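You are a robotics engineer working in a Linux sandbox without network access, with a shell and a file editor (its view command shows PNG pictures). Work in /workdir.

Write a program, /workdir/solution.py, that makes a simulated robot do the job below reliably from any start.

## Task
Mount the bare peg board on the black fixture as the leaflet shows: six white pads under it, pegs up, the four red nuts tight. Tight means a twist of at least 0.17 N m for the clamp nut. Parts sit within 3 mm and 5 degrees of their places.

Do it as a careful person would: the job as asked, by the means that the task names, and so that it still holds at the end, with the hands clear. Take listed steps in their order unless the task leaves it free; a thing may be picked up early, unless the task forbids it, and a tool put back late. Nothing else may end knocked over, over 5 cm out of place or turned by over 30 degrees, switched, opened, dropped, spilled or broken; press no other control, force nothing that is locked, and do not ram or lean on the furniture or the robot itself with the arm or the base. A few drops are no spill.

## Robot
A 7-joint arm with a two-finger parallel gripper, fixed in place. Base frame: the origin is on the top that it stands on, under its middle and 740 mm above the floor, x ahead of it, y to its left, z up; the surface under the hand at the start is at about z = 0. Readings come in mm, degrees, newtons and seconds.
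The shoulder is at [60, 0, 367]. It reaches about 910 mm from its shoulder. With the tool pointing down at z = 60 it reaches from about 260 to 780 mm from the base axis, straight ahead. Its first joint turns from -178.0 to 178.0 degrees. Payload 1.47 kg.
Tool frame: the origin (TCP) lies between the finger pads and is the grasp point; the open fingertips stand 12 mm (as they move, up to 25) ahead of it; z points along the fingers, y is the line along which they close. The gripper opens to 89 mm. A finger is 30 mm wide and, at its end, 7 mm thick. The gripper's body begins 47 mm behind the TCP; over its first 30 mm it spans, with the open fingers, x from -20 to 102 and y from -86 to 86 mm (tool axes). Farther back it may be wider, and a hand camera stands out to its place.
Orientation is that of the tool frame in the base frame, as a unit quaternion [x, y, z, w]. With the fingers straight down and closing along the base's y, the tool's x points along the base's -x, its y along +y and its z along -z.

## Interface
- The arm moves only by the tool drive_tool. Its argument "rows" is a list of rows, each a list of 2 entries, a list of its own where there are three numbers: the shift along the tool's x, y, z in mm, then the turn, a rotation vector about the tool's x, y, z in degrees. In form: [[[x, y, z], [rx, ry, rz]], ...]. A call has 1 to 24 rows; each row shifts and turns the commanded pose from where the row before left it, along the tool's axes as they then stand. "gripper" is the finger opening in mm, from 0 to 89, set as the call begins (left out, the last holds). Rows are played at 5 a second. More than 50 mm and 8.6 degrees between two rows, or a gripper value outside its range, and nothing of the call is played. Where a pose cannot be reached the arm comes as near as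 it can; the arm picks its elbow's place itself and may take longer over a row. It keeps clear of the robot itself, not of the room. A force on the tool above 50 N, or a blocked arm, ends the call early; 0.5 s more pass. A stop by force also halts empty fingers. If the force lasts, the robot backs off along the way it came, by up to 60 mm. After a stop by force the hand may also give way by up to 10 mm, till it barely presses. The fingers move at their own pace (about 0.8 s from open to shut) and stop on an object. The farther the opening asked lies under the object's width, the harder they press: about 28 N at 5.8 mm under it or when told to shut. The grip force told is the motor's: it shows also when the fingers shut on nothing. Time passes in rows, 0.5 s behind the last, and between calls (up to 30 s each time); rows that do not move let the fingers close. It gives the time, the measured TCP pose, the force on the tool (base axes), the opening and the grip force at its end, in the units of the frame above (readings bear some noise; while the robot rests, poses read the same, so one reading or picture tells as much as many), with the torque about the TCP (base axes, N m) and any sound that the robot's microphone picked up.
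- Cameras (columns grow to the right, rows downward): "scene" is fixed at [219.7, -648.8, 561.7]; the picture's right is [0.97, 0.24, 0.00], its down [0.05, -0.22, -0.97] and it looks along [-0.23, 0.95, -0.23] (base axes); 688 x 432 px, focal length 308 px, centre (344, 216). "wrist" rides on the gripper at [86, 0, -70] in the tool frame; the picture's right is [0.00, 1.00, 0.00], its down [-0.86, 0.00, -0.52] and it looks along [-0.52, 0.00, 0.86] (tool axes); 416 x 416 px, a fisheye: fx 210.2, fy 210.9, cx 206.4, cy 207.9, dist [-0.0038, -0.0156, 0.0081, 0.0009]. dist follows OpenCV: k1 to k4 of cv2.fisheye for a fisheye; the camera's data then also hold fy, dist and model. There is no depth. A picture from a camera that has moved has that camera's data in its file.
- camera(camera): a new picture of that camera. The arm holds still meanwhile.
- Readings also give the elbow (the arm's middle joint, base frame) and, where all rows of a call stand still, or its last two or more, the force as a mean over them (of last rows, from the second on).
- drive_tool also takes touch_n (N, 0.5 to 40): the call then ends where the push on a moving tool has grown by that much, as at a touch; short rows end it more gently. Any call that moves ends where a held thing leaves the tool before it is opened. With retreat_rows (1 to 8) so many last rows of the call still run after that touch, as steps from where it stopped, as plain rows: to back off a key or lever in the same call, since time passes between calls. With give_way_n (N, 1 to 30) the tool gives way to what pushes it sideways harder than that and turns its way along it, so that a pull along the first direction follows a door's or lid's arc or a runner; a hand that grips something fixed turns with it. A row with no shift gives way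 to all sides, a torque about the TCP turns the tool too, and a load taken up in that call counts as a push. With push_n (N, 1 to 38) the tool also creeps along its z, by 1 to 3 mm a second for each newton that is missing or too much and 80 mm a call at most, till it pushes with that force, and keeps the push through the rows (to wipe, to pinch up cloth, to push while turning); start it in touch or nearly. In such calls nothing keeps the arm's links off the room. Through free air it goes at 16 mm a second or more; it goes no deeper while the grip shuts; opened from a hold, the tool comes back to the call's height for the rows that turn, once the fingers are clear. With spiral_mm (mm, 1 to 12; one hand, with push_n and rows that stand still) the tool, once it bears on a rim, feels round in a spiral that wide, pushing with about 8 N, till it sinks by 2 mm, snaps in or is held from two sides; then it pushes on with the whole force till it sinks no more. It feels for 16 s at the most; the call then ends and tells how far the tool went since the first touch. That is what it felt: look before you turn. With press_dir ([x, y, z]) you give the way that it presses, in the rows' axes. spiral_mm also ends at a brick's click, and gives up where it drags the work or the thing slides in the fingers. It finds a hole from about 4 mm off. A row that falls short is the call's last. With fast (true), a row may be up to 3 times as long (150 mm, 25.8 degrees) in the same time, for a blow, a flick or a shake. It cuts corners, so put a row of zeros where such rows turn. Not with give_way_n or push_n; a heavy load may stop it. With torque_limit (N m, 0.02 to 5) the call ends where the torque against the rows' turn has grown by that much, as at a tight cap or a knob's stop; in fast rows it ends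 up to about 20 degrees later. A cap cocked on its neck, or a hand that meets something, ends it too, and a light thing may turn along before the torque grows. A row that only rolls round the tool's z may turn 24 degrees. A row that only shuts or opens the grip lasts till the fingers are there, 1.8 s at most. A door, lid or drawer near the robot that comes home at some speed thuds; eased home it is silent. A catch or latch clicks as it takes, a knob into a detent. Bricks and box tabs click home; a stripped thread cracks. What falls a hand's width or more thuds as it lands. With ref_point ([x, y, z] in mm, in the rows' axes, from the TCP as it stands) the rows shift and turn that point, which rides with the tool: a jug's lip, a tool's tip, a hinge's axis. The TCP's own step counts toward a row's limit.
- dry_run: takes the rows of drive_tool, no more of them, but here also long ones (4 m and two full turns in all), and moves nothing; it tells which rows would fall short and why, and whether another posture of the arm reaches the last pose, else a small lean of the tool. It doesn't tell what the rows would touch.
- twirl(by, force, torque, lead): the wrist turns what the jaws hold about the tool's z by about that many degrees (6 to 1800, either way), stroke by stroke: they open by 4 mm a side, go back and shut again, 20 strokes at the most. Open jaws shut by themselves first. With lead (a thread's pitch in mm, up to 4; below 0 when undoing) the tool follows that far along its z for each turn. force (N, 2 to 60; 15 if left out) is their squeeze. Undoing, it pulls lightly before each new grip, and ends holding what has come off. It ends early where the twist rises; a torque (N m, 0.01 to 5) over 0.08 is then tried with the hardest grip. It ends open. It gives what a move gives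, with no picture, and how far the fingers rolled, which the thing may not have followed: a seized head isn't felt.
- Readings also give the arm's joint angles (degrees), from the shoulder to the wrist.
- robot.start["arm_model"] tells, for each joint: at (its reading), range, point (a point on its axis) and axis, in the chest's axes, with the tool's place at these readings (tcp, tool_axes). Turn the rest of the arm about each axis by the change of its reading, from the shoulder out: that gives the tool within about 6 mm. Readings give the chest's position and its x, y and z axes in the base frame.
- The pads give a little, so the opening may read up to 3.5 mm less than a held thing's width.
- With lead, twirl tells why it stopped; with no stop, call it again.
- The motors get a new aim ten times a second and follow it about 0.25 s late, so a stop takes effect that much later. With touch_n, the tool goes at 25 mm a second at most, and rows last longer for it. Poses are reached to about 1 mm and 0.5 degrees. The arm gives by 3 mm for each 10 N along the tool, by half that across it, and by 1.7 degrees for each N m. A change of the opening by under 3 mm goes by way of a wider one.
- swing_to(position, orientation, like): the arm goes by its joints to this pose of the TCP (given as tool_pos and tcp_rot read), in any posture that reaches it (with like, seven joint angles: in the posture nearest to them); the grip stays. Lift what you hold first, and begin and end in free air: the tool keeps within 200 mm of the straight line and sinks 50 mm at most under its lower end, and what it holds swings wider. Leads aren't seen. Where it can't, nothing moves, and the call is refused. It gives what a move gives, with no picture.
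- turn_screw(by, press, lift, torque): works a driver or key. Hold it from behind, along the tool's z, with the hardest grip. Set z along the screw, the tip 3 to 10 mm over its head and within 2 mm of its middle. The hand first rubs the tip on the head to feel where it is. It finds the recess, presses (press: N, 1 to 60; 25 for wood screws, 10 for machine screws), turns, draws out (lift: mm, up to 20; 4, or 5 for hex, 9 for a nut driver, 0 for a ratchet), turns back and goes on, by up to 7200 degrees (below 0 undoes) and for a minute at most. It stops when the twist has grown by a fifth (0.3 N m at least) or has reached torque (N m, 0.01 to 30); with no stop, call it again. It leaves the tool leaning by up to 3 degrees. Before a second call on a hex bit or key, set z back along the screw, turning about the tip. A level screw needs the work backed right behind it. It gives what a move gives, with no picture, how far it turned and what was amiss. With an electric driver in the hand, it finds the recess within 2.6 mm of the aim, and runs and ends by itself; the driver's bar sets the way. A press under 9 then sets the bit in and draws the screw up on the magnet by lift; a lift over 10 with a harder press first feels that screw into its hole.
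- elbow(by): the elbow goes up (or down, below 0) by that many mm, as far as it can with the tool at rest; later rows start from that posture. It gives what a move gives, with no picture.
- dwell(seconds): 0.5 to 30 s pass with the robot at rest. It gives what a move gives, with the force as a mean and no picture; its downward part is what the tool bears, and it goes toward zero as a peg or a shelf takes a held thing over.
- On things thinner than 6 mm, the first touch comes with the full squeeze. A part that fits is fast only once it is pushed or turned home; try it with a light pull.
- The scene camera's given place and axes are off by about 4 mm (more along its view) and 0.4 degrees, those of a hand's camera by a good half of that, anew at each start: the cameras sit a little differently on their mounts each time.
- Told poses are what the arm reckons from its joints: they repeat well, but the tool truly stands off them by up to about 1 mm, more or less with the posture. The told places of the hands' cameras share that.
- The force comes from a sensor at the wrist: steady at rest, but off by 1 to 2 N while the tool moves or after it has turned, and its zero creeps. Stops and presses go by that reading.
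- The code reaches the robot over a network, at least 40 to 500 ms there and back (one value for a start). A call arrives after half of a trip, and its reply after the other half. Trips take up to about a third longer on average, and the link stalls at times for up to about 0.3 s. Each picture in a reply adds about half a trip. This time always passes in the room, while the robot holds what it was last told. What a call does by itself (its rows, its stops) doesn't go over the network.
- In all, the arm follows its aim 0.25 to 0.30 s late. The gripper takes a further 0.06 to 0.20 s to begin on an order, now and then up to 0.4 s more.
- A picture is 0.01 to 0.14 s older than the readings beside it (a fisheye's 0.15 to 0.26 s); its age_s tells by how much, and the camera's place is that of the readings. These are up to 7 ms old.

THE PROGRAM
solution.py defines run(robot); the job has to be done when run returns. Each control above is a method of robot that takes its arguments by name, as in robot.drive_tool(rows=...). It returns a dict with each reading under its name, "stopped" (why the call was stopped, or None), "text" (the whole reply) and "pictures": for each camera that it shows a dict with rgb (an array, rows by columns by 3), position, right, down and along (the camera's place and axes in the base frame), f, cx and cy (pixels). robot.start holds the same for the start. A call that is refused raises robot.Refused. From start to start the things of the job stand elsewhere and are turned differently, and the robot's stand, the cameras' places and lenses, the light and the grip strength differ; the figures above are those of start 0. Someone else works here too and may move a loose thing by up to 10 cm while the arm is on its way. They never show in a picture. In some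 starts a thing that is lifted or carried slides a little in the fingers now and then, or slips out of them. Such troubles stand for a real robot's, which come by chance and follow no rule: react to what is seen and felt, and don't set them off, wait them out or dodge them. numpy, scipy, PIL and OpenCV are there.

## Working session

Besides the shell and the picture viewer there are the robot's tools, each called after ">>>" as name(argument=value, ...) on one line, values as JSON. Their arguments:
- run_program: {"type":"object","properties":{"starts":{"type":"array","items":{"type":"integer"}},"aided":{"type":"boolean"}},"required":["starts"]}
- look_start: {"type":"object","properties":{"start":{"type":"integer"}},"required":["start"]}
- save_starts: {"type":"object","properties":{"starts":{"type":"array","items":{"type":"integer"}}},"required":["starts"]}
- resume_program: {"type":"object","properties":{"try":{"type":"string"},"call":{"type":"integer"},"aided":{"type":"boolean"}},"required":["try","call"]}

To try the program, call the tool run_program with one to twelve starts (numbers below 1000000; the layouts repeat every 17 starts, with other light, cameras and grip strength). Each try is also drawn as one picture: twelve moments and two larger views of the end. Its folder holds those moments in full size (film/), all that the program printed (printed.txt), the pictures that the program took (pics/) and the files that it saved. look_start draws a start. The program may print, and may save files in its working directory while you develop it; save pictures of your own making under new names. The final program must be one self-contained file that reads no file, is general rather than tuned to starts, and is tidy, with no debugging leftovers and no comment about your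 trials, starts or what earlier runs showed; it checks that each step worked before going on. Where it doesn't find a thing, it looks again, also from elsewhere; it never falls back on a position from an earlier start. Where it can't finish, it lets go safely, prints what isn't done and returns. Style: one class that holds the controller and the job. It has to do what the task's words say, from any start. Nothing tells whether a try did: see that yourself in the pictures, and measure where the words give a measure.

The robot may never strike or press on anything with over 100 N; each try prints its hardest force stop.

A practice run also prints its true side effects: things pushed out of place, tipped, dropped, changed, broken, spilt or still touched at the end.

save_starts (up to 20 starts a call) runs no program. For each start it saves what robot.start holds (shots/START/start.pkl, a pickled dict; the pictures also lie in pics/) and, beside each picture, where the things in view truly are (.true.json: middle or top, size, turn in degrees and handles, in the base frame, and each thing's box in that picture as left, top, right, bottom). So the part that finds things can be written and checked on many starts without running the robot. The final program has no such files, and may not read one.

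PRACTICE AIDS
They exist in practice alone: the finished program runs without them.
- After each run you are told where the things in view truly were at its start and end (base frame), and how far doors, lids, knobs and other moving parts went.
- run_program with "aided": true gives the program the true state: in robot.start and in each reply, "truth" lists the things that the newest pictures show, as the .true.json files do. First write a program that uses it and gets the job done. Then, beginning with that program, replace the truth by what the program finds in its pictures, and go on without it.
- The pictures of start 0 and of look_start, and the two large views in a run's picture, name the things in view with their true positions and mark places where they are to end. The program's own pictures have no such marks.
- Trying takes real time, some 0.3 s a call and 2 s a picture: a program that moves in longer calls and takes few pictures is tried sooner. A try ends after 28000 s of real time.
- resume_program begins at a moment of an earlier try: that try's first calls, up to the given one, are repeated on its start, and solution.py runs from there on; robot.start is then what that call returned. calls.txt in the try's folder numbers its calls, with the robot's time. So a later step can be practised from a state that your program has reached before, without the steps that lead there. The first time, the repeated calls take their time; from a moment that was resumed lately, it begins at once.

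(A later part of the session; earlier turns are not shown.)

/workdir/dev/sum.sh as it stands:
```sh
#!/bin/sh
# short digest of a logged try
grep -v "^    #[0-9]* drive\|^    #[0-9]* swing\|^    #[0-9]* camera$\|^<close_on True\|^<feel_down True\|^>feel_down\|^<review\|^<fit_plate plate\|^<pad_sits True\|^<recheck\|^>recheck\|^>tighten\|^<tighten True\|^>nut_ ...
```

```bash
cd /workdir; dev/sum.sh runs/020_start17 200 | head -150
```

```text
>unwind
<locate_board True board [735.3 239.1  46.6] [-0.2  0.1  0. ] 0.68
>thread_on pad (28, 0)
<look view n(575,46) p(226,314) n(471,9) n(623,182) p(381,101) p(312,146) n(325,278)
>close_on pad@[311.9 145.7   0. ] [311.9 145.7  26.7  29.6   0.    0. ] 45.0
<held_slide 0.3 
>thread_on pad (-28, 0)
<look view n(575,46) p(226,314) n(623,182) n(325,278) p(331,67) n(471,9)
>inspect pad [381.2 101.2   0. ] [0. 0. 1.]
<look view n(575,46) p(226,314) n(623,182) n(325,278) p(331,67) n(471,9)
<look view n(575,46) p(226,314) n(623,182) n(325,278) p(330,67) n(471,9)
>close_on pad@[330.3  66.7   0. ] [330.3  66.7  26.7  39.    0.    0. ] 45.0
<held_slide 0.3 
<look view n(575,46) p(226,314) n(623,182) n(325,278) n(471,9) p(263,390)
>thread_on pad (84, 56)
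<look view n(575,46) n(623,182) n(471,9) p(227,315) p(264,389) n(325,279)
>close_on pad@[226.6 314.5   0. ] [226.6 314.5  26.7  43.7   0.    0. ] 45.0
<held_slide -0.0 
>thread_on pad (-84, -56)
<look view n(575,46) n(623,182) n(471,9) n(325,279) p(263,390)
>close_on pad@[263.3 389.9   0. ] [263.3 389.9  26.7  88.5   0.    0. ] 45.0
<held_slide 0.5 
>thread_on pad (-84, 56)
>search pad
>inspect pad [272.4  88.    0. ]
<look view n(575,46) n(623,182) n(471,9) n(325,279) p(191,151)
<look view n(575,46) n(623,182) n(471,9) n(325,279) p(192,151)
>close_on pad@[192.  150.6   0. ] [192.1 150.6  29.3   5.7 -12.    0. ] 45.0
>set_aside
>inspect pad [240.4 244.    0. ] [-0.  0.  1.]
<look view n(575,46) n(623,182) n(471,9) n(325,279) p(156,313) p(240,244 AXIS[ -0.  -0. -10.] z7)
>close_on pad@[239.8 243.8   0. ] [243.9 255.5  30.6  70.4 -40.    0. ] 45.0
>set_aside
>inspect pad [240.4 244.    0. ] [-0.2  1.   0. ]
    #156 camera pad[230.0, 242.0, 15.0] yaw -166.0 TILT 90
<look view n(575,46) n(623,182) n(471,9) n(325,279) p(156,313)
    #160 camera pad[230.0, 242.0, 15.0] yaw -166.0 TILT 90
<look view n(575,46) n(623,182) n(471,9) p(156,312) n(324,279)
    #164 camera pad[230.0, 242.0, 15.0] yaw -166.0 TILT 90
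<look view n(575,46) n(623,182) n(471,9) n(324,279) p(155,312)
    #168 camera pad[230.0, 242.0, 15.0] yaw -166.0 TILT 90
<look view n(575,46) n(623,182) n(471,9) p(155,312) n(324,279)
  fit_cylinder [228.4 244.   10. ] -> [229.7 241.9  15.1] [-20.  98.  -6.] 0.33
>unwind
    #175 camera pad[230.0, 242.0, 15.0] yaw -166.0 TILT 90
<look view n(575,46) n(623,182) n(471,9) n(324,279) p(155,313)
>close_on pad@[155.4 312.6   0. ] [155.4 312.6  26.7  63.7   0.    0. ] 45.0
    #183 camera pad[230.0, 242.0, 15.0] yaw -166.0 TILT 90
<held_slide 0.3 
>thread_on pad (84, -56)
>search pad
>inspect pad [320.4 252.    0. ]
    #192 camera pad[230.0, 242.0, 15.0] yaw -166.0 TILT 90
<look view n(575,46) n(623,182) n(471,9) n(324,279)
    #196 camera pad[230.0, 242.0, 15.0] yaw -166.0 TILT 90
<look view n(575,46) n(623,182) n(471,9) n(325,279)
    #200 camera pad[230.0, 242.0, 15.0] yaw -166.0 TILT 90
<look view n(575,46) n(623,182) n(471,9) n(325,279)
    #204 camera pad[230.0, 242.0, 15.0] yaw -166.0 TILT 90
<look view n(575,46) n(623,182) n(471,9) n(325,279)
  fit_cylinder [354.4 168.   22. ] -> [380.6 184.2   4.1] [ 67. -72.  18.] 0.0
>inspect pad [384.4 -52.    0. ]
    #208 camera pad[230.0, 242.0, 15.0] yaw -166.0 TILT 90
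<look view n(575,46) n(623,182) n(471,9) n(325,279)
    #212 camera pad[230.0, 242.0, 15.0] yaw -166.0 TILT 90
<look view n(623,182) n(471,9) n(325,279) n(575,45)
    #216 camera pad[230.0, 242.0, 15.0] yaw -166.0 TILT 90
<look view n(623,182) n(471,9) n(325,279) n(575,45)
    #220 camera pad[230.0, 242.0, 15.0] yaw -166.0 TILT 90
<look view n(623,182) n(471,9) n(325,279) n(575,45)
  fit_cylinder [ 488.4 -174.    10. ] -> [ 487.3 -190.7   54.5] [-8. 69. 72.] 0.87
    #224 camera pad[230.0, 242.0, 15.0] yaw -166.0 TILT 90
<look view n(623,182) n(471,9) n(325,279) n(575,45)
    #228 camera pad[230.0, 242.0, 15.0] yaw -166.0 TILT 90
<look view n(623,182) n(471,9) n(325,279) n(575,45)
    #232 camera pad[230.0, 242.0, 15.0] yaw -166.0 TILT 90
<look view n(623,182) n(471,9) n(325,279) n(575,45)
  fit_cylinder [ 350.4 -174.    10. ] -> [ 355.4 -191.8   52.5] [-13.   7.  99.] 0.86
>inspect pad [632.4  16.    0. ]
>unwind
    #239 camera pad[230.0, 242.0, 15.0] yaw -166.0 TILT 90
<look view n(623,182) n(471,9) n(325,279) n(575,45)
>inspect pad [712.4 232.    0. ]
    #243 camera pad[230.0, 242.0, 15.0] yaw -166.0 TILT 90
<look view n(623,182) n(471,9) n(325,279) n(575,45)
>inspect pad [776.4 260.    0. ]
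    #247 camera pad[230.0, 242.0, 15.0] yaw -166.0 TILT 90
<look view n(623,182) n(471,9) n(325,279) n(575,45)
>inspect pad [648.4 380.    0. ]
    #251 camera pad[230.0, 242.0, 15.0] yaw -166.0 TILT 90
<look view n(623,182) n(471,9) n(325,279) n(575,45)
    #255 camera pad[230.0, 242.0, 15.0] yaw -166.0 TILT 90
<look view n(623,182) n(471,9) n(325,279) n(575,45)
    #259 camera pad[230.0, 242.0, 15.0] yaw -166.0 TILT 90
<look view n(623,182) n(471,9) n(325,279) n(575,45)
    #263 camera pad[230.0, 242.0, 15.0] yaw -166.0 TILT 90
<look view n(623,182) n(471,9) n(325,279) n(575,45)
  fit_cylinder [760.4 270.   59.3] -> [764.2 253.9  73.6] [38.  6. 92.] 0.62
>close_on pad@[764.2 253.9  49.3] [764.1 253.9  84.9   8.3  12.    0. ] 50
<close_on False 
>inspect pad [764.2 253.9  49.3] [0.4 0.1 0.9]
    #273 camera pad[230.0, 242.0, 15.0] yaw -166.0 TILT 90
<look view n(623,182) n(471,9) n(325,279) n(575,45)
>search pad
>inspect pad [688.4 248.    0. ]
    #277 camera pad[230.0, 242.0, 15.0] yaw -166.0 TILT 90
<look view n(623,182) n(471,9) n(325,279) n(575,45)
>inspect pad [768.4 220.    0. ]
    #281 camera pad[230.0, 242.0, 15.0] yaw -166.0 TILT 90
<look view n(623,182) n(471,9) n(325,279) n(575,45)
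>inspect pad [764.4 272.    0. ]
    #285 camera pad[230.0, 242.0, 15.0] yaw -166.0 TILT 90
<look view n(623,182) n(471,9) n(325,279) n(575,45)
>inspect pad [684.4 196.    0. ]
    #289 camera pad[230.0, 242.0, 15.0] yaw -166.0 TILT 90
<look view n(623,182) n(471,9) n(325,279) n(575,45)
>inspect pad [164.4 252.    0. ]
    #293 camera pad[230.0, 242.0, 15.0] yaw -166.0 TILT 90
<look view n(623,182) n(471,9) n(325,279) n(575,45)
>inspect pad [272.4 560.    0. ]
    #297 camera pad[230.0, 242.0, 15.0] yaw -166.0 TILT 90
<look view n(623,182) n(471,9) n(325,279) n(575,45)
>inspect pad [400.4 464.    0. ]
    #301 camera pad[230.0, 242.0, 15.0] yaw -166.0 TILT 90
<look view n(623,182) n(471,9) n(325,279) n(575,45)
    #305 camera pad[230.0, 242.0, 15.0] yaw -166.0 TILT 90
<look view n(623,182) n(471,9) n(325,279) n(575,45)
    #309 camera pad[230.0, 242.0, 15.0] yaw -166.0 TILT 90
<look view n(623,182) n(471,9) n(325,279) n(575,45)
    #313 camera pad[230.0, 242.0, 15.0] yaw -166.0 TILT 90
<look view n(623,182) n(471,9) n(325,279) n(575,45)
  fit_cylinder [448.4 432.   10. ] -> [ 698.3  672.8 -573.4] [ -3. -87. -50.] 0.0
>inspect pad [564.4 568.    0. ]
    #317 camera pad[230.0, 242.0, 15.0] yaw -166.0 TILT 90 let[740.0, 562.0, 138.0] yaw 0.0 TILT 4
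<look view n(623,182) n(471,9) n(325,279) n(575,45)
    #321 camera pad[230.0, 242.0, 15.0] yaw -166.0 TILT 90
<look view n(623,182) n(471,9) n(325,279) n(575,45)
    #325 camera pad[230.0, 242.0, 15.0] yaw -166.0 TILT 90
<look view n(623,182) n(471,9) n(325,279) n(575,45)
    #329 camera pad[230.0, 242.0, 15.0] yaw -166.0 TILT 90
<look view n(623,182) n(471,9) n(325,279) n(575,45)
  fit_cylinder [668.4 466.   10. ] -> [692.8 476.8  18.1] [-13. -26.  96.] 0.81
>inspect pad [772.4  -0.    0. ]
    #333 camera pad[230.0, 242.0, 15.0] yaw -166.0 TILT 90
<look view n(623,182) n(471,9) n(325,279) n(575,45) p(693,477 AXIS[-1. -3. 10.] z18)
>inspect pad [692.8 476.8   0. ] [-0.1 -0.3  1. ]
    #337 camera pad[230.0, 242.0, 15.0] yaw -166.0 TILT 90
<look view n(623,182) n(471,9) n(325,279) n(575,45)
    #341 camera pad[230.0, 242.0, 15.0] yaw -166.0 TILT 90
<look view n(623,182) n(471,9) n(325,279) n(575,45)
```

View /workdir/runs/020_start17/film.png

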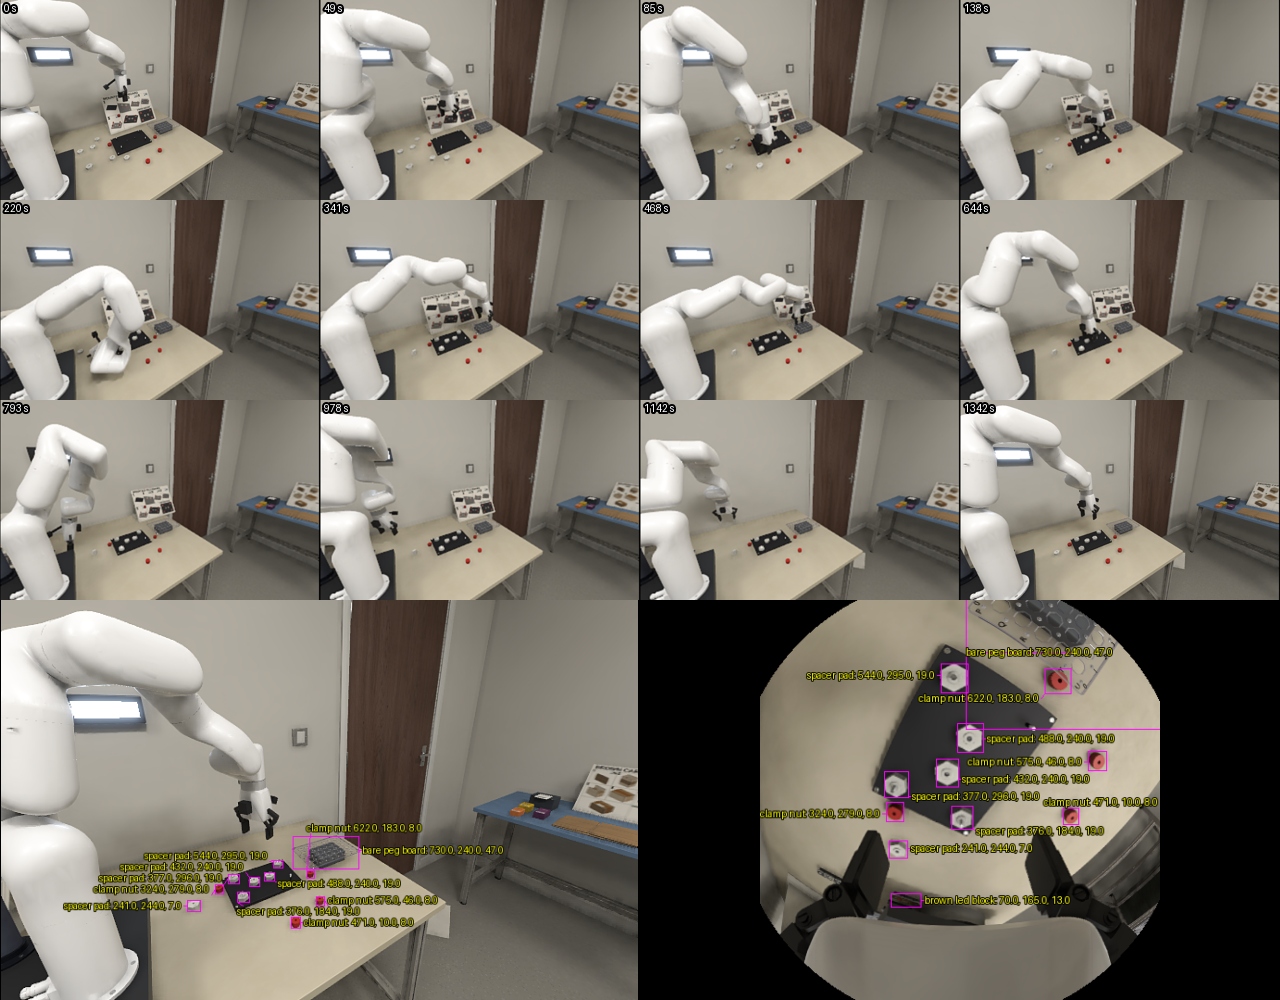

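```bash
cd /workdir && wc -l dev/prog.py && sed -n 1,330p dev/prog.py
```

```text
1308 dev/prog.py
"""Mount the peg board on its fixture: two middle pads, four corner pads, the board, four tight nuts.

Lengths are in mm and angles in degrees. A stance is (x, y, z, heading, lean, roll) of the TCP: the heading
is the side on which the hand camera stands, and a positive lean points the fingers toward that side.
"""
from contextlib import suppress
from itertools import product
from types import SimpleNamespace as Record

import cv2
import numpy as np
from scipy.ndimage import gaussian_filter1d
from scipy.optimize import least_squares, minimize
from scipy.spatial.transform import Rotation

# The kit. Heights are above the table, places are in the plate's frame.
PLATE, BLOCK, BOARD = (236, 176, 12), (118, 88, 45), (223, 167)
PINS, PIN_TOP = [(28, 0), (-28, 0)], 23.3
STUDS, STUD_TOP = [(84, 56), (-84, -56), (-84, 56), (84, -56)], 38.7
THREAD_PITCH, NUT_TORQUE = 1.0, 0.25
FACE_ON_BLOCK, FACE_SEATED, BOARD_GRIP = 47.5, 26.0, 38.0

# The small parts: their sizes, how they are gripped, and how they go on to their posts.
PAD = Record(name="pad", radius=18, height=14, bulk=(16.6, 12), hole=15.2, grip=31.0, square=31.5, tip_height=2.0,
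             seat=PLATE[2], slack=6, twist=0, headings=np.arange(30, 390, 60))
NUT = Record(name="nut", radius=12.5, height=16, bulk=(12.3, 16), hole=16.7, grip=23.4, square=26.5, tip_height=5.5,
             seat=32.5, slack=3.5, twist=40, headings=np.arange(0, 360, 10))

# The robot.
SHOULDER = np.array([60.0, 0.0, 367.0])
CAMERA = np.array([86.0, 0.0, -70.0])
SIGHT = np.array([-0.174, 0.0, 0.985])
WIDE, HIGH = 89, 345
LEANS = np.arange(-40, 53)
STILL = [[0, 0, 0], [0, 0, 0]]
UP = np.array([0.0, 0.0, 1.0])

# The chart of unknown obstacles: its cell size, its half width and the heights of its layers.
CELL, EXTENT, LAYERS = 4, 640, np.arange(26, 300, 17)


def wrap(angle, period=360):
    return (angle + period / 2) % period - period / 2


def length(vectors):
    return np.linalg.norm(vectors, axis=-1)


def unit(vectors):
    return vectors / (length(vectors)[..., None] + 1e-9)


def near(first, second):
    """Whether two sightings are of the same part."""
    return length(first[:2] - second[:2]) < 20


def turn(vector):
    return cv2.Rodrigues(np.radians(np.array(vector, float)))[0]


def spin(angle):
    return turn(UP * angle)


def circle(count):
    angles = (np.arange(count) + 0.5) * 2 * np.pi / count
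    return np.stack([np.cos(angles), np.sin(angles), 0 * angles], -1)


def grid(centre, axes, half, step):
    """Points on a rectangle spanned by the first two axes."""
    x, y = np.meshgrid(*[np.arange(-h, h + step / 2, step) for h in half])
    return centre + x[..., None] * axes[:, 0] + y[..., None] * axes[:, 1]


def outline(size, step, gap):
    """Points along a rectangle's sides, with their outward normals."""
    points, normals = [], []
    for side in range(4):
        out, along, _ = spin(90 * side).T
        half = size[1 - side % 2] / 2 - gap
        points += [out * size[side % 2] / 2 + along * s for s in np.arange(-half, half + 1, step)]
        normals += [out] * (len(points) - len(normals))
    return np.array(points), np.array(normals)


def axes_of(stance):
    return Rotation.from_euler("ZYX", stance[..., 3:] * [1, -1, 1], degrees=True).as_matrix() * [1, -1, -1]


def stance_of(position, axes):
    return np.r_[position, Rotation.from_matrix(axes * [1, -1, -1]).as_euler("ZYX", degrees=True) * [1, -1, 1]]


def azimuth(point):
    return np.degrees(np.arctan2(point[..., 1] - SHOULDER[1], point[..., 0] - SHOULDER[0]))


def shifted(stance, shift):
    return stance + np.concatenate([shift, np.zeros_like(shift)], -1)


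def backed(stance, distance):
    return shifted(stance, -distance * axes_of(stance)[..., 2])


def between(start, goal, pace):
    """Stances from start to goal that keep the wrist from winding round."""
    first, last = (np.r_[s[:3], wrap(s[3] - azimuth(s)), s[4:]] for s in (start, goal))
    count = max(1, int(np.ceil(length(last[:3] - first[:3]) / pace)))
    while True:
        stances = np.linspace(first, last, count + 1)
        stances[:, 3] += azimuth(stances)
        if length(wrap(np.diff(stances[:, 3:], axis=0))).max() < 7:
            return stances[1:]
        count += 1


def strain(stances):
    """How far the last joint is turned at each stance; infinite where the arm does not reach it."""
    axes = axes_of(stances)
    pointing = axes[..., 2]
    flange = stances[..., :3] - 247 * pointing - SHOULDER
    offset = radial = unit(flange * [1, 1, 0])
    for _ in range(3):
        wrist = flange - 76 * offset
        span = length(wrist)
        at_wrist = np.arccos(np.clip((span ** 2 + 351 ** 2 - 298 ** 2) / (2 * 351 * span), -1, 1))
        slope = (np.arcsin(wrist[..., 2] / span) - at_wrist - np.radians(12.75))[..., None]
        forearm = np.cos(slope) * unit(wrist * [1, 1, 0]) + np.sin(slope) * UP
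        offset = unit(forearm - pointing * np.sum(forearm * pointing, -1, keepdims=True))
        offset = offset * np.sign(np.sum(offset * radial, -1, keepdims=True))
    roll = np.degrees(np.arccos(np.clip(np.sum(offset * axes[..., 0], -1), -1, 1)))
    return np.where((span > 155) & (span < 638) & (roll < 160), roll, np.inf)


def righting(axis):
    """The lean that brings a held part's axis (in the tool frame) nearest to upright, and the tilt that is left."""
    rise = axis[..., :1] * np.sin(np.radians(LEANS)) - axis[..., 2:] * np.cos(np.radians(LEANS))
    return LEANS[rise.argmax(-1)], np.degrees(np.arccos(np.clip(rise.max(-1), -1, 1)))


def fingertip(width):
    """How far the fingertips stand ahead of the TCP at this opening."""
    return np.interp(width, [0, 15, 31, 40, 50, 60, 70, 89], [24.2, 25.2, 24.7, 24.1, 22.7, 21.1, 18.6, 12])


def hand_balls(width):
    """Balls (x, y, z, radius) in the tool frame that cover the hand, with a small margin."""
    tip, half = fingertip(width), width / 2
    side = [(x, half + y, tip - z, 2.5) for x, y, z in product(range(-14, 15, 7), (1, 6), (1, 10, 20))]
    side += [(x, half + 8, tip - 32, 10) for x in (-7, 7)]
    side += [(0, half + 16, tip - 45, 16), (0, half + 28, -58, 17), (0, 50, -80, 17), (0, 24, -69, 25),
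             (0, 18, -105, 40), (0, 10, -140, 42)]
    middle = [(0, 0, -69, 25), (0, 0, -180, 48), (0, 0, -220, 48), (0, 0, -270, 58), (-38, 0, -107, 29),
              (88, 0, -76, 26), (60, 0, -105, 14)]
    return np.vstack([side, np.array(side) * [1, -1, 1, 1], middle])


def solid(centre, yaw, size, bottom, top, corner=0):
    """An upright prism over a rectangle with rounded corners."""
    return Record(centre=np.array(centre[:2], float), axes=spin(yaw)[:2, :2], corner=corner,
                  half=np.array(size[:2]) / 2 - corner, bottom=bottom, top=top)


def post(centre, radius, bottom, top):
    return solid(centre, 0, (2 * radius, 2 * radius), bottom, top, radius)


def distance(points, solids):
    """Distance from each point to the nearest solid, negative inside."""
    nearest = np.full(points.shape[:-1], np.inf)
    for body in solids:
        over = np.abs((points[..., :2] - body.centre) @ body.axes) - body.half
        side = length(np.maximum(over, 0)) + np.minimum(over.max(-1), 0) - body.corner
        rise = np.maximum(points[..., 2] - body.top, body.bottom - points[..., 2])
        gap = np.hypot(np.maximum(side, 0), np.maximum(rise, 0)) + np.minimum(np.maximum(side, rise), 0)
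        nearest = np.minimum(nearest, gap)
    return nearest


def in_sight(eye, points, solids, margin):
    """Whether the lines from the points to the eye pass the solids."""
    steps = np.minimum(np.geomspace(3, 300, 18), length(eye - points)[..., None])
    rays = points[..., None, :] + steps[..., None] * unit(eye - points)[..., None, :]
    return distance(rays, solids).min(-1) > margin


def project(view, points):
    picture, local = view.picture, (points - view.eye) @ view.axes
    radius = length(local[..., :2]) + 1e-9
    angle = np.arctan2(radius, local[..., 2])
    if picture.get("model") == "fisheye":
        angle = np.minimum(angle, 1.5)
        scale = angle * np.polyval([*picture["dist"][::-1], 1], angle ** 2) / radius
    else:
        scale = np.tan(np.minimum(angle, 1.5)) / radius
    focal = [picture["f"], picture.get("fy", picture["f"])]
    return local[..., :2] * scale[..., None] * focal + [picture["cx"], picture["cy"]]


def sample(image, pixels, mode=cv2.INTER_LINEAR):
    shape = pixels.shape[:-1]
    table = pixels.astype(np.float32).reshape(shape[0] if len(shape) > 1 else 1, -1, 2)
    return cv2.remap(np.asarray(image, np.float32), table, None, mode).reshape(shape + image.shape[2:])


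def ring_mean(image, inner, outer, step):
    """Mean of an image over a ring (or a disc) round each of its points."""
    reach = step * (outer // step + 1)
    radius = length(grid(0, np.eye(3), (reach, reach), step))
    kernel = np.clip((outer - radius) / step + 0.5, 0, 1)
    if inner:
        kernel *= np.clip((radius - inner) / step + 0.5, 0, 1)
    return cv2.filter2D(image, -1, np.float32(kernel / kernel.sum()), borderType=cv2.BORDER_CONSTANT)


def peak(image):
    return np.unravel_index(image.argmax(), image.shape)


def dark_rectangles(view, size, centre, half, step):
    """Evenly dark tops of this size with brighter surroundings, as (score, centre, yaw), best first."""
    def box_mean(image, box, shift=(0, 0)):
        kernel = tuple(int(side / step) | 1 for side in box)
        weight = cv2.blur(valid, kernel)
        mean = np.where(weight > 0.4, cv2.blur(image * valid, kernel) / np.maximum(weight, 0.4), np.nan)
        return np.roll(mean, [-round(s / step) for s in shift], (1, 0))

    long, short, top = size
    found = []
    for yaw in range(0, 180, 5):
        points = grid(np.r_[centre[:2], top], spin(yaw), (half, half), step)
        pixels = project(view, points)
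        light, valid = np.log(sample(view.grey, pixels) + 8), sample(view.valid, pixels)
        inside, squares = (box_mean(light ** power, (long - 16, short - 16)) for power in (1, 2))
        sides = [box_mean(light, (20, short), (sign * (long / 2 + 22), 0)) for sign in (-1, 1)]
        sides += [box_mean(light, (long, 20), (0, sign * (short / 2 + 22))) for sign in (-1, 1)]
        contrast = np.nan_to_num(np.array(sides) - inside, nan=0.3)
        spread = np.sqrt(np.maximum(squares - inside ** 2, 0))
        score = np.nan_to_num((contrast.min(0) + contrast.mean(0)) / 2 - 1.5 * spread, nan=-9)
        for _ in range(4):
            best = peak(score)
            found.append((score[best], points[best], yaw))
            score[length(points - points[best]) < short] = -9
    distinct = []
    for entry in sorted(found, key=lambda entry: -entry[0]):
        if all(length(entry[1] - other[1]) > short for other in distinct):
            distinct.append(entry)
    return distinct[:4]


def dark_edges(view, points, normals, reach):
    """Where a dark thing ends near these points of its outline: pixels, directions, and which are sound."""
    pixels = project(view, points)
    along = unit(project(view, points + np.cross(UP, normals)) - pixels)
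    across = along[:, ::-1] * [1, -1]
    across *= np.sign(np.sum((project(view, points + normals) - pixels) * across, 1, keepdims=True))
    steps = np.arange(-reach, reach + 0.1, 0.25)
    strips = (pixels[:, None, None] + steps[:, None, None] * across[:, None, None]
              + np.arange(-2, 3)[:, None] * along[:, None, None])
    profile = sample(view.grey, strips, cv2.INTER_CUBIC).mean(2)
    valid = sample(view.valid, strips).min(2) > 0.9
    slope = 4 * gaussian_filter1d(profile, 2.5, axis=1, order=1)
    strength = valid * slope / (np.maximum(profile, 0) + 10)
    row, last = np.arange(len(points)), len(steps) - 1
    at = np.clip(strength.argmax(1), 1, last - 1)
    for _ in range(8):
        at = np.clip(at - 1 + np.argmax([slope[row, at + k] for k in (-1, 0, 1)], 0), 1, last - 1)
    before, top, after = (slope[row, at + k] for k in (-1, 0, 1))
    offset = steps[at] + 0.25 * np.clip((before - after) / np.minimum(2 * (before - 2 * top + after), -1e-6), -1, 1)
    sound = (strength[row, at] > 0.08) & (at > 1) & (at < last - 1)
    sound &= valid[row, np.minimum(at + 6, last)] & valid[row, np.maximum(at - 6, 0)]
    return pixels + offset[:, None] * across, across, sound


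def dark_hole(view, centre, axes, reach):
    """The middle of a part's bore near centre, in the plane of the first two axes, and its contrast."""
    points = grid(centre, axes, (reach + 8, reach + 8), 0.25)
    red = sample(view.rgb[..., 0], project(view, points))
    rim = ring_mean(red, 4.8, 7, 0.25)
    contrast = np.where(length(points - centre) > reach, -1, (rim - ring_mean(red, 0, 2.8, 0.25)) / (rim + 5))
    return points[peak(contrast)], contrast.max()


def hexagon(view, centre):
    """The direction in which a pad's flats face, and how clearly it shows."""
    normals = circle(360)
    step = max(1.0, 0.8 * length(view.eye - centre) / view.picture["f"])
    points = (centre + normals[:, None, None] * (PAD.grip / 2 + np.array([-step, step]))[:, None, None]
              + np.cross(UP, normals)[:, None, None] * np.linspace(-7, 7, 9)[:, None])
    pixels = project(view, points)
    light, pale = (-np.diff(sample(image, pixels).mean(2))[:, 0] for image in (np.log(view.grey + 8), view.pale))
    sixfold = np.mean((np.abs(light) + 3 * pale) * (normals[:, 0] + 1j * normals[:, 1]) ** 6)
    return np.degrees(np.angle(sixfold)) / 6, abs(sixfold)


def shows_boss(view, centre):
    """Whether a pad shows the shaded wall of its boss round its bore, as it does with the right side up."""
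    toward = circle(36)[circle(36) @ unit((view.eye - centre) * [1, 1, 0]) > 0.5]
    points = centre + toward[:, None] * np.arange(5.5, 14, 0.5)[:, None]
    light = np.log(sample(view.grey, project(view, points), cv2.INTER_CUBIC) + 8).mean(0)
    return ((light[:-8] + light[8:]) / 2 - light[4:-4]).max() > 0.025


def colour_of(view, kind):
    """The pixels that have the colour of this kind of part."""
    if kind is NUT:
        return view.red > 0.45
    lit = (view.grey > 0.4 * view.level) & (cv2.dilate(view.grey, np.ones((15, 15))) > 0.66 * view.level)
    return lit & (view.pale > 0.055) & (view.pale < 0.19) & (np.abs(view.red + 0.03) < 0.08)


def blobs(view, mask, points, radius):
    """Those of the points (a grid of 2 mm) at which the mask shows a lone blob of this size, best first."""
    cover = sample(mask, project(view, points))
    around = ring_mean(cover, radius + 14, radius + 20, 2)
    score = ring_mean(cover, 0, radius + 5, 2) - 0.5 * around
    tops = (score >= cv2.dilate(score, np.ones((11, 11)))) & (score > 0.25)
    tops &= (ring_mean(cover, 0, radius, 2) > 0.45) & (around < 0.3)
    return points[tops][np.argsort(-score[tops])]


def silhouette(view, middle, axis, bulk):
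    """The outline of a cylinder in a view, in eighths of a pixel."""
    across = unit(np.cross(axis, view.eye - middle))
    ring = circle(16)[:, :2] @ [across, np.cross(axis, across)] * bulk[0]
    ends = np.vstack([ring + axis * bulk[1] / 2, ring - axis * bulk[1] / 2])
```

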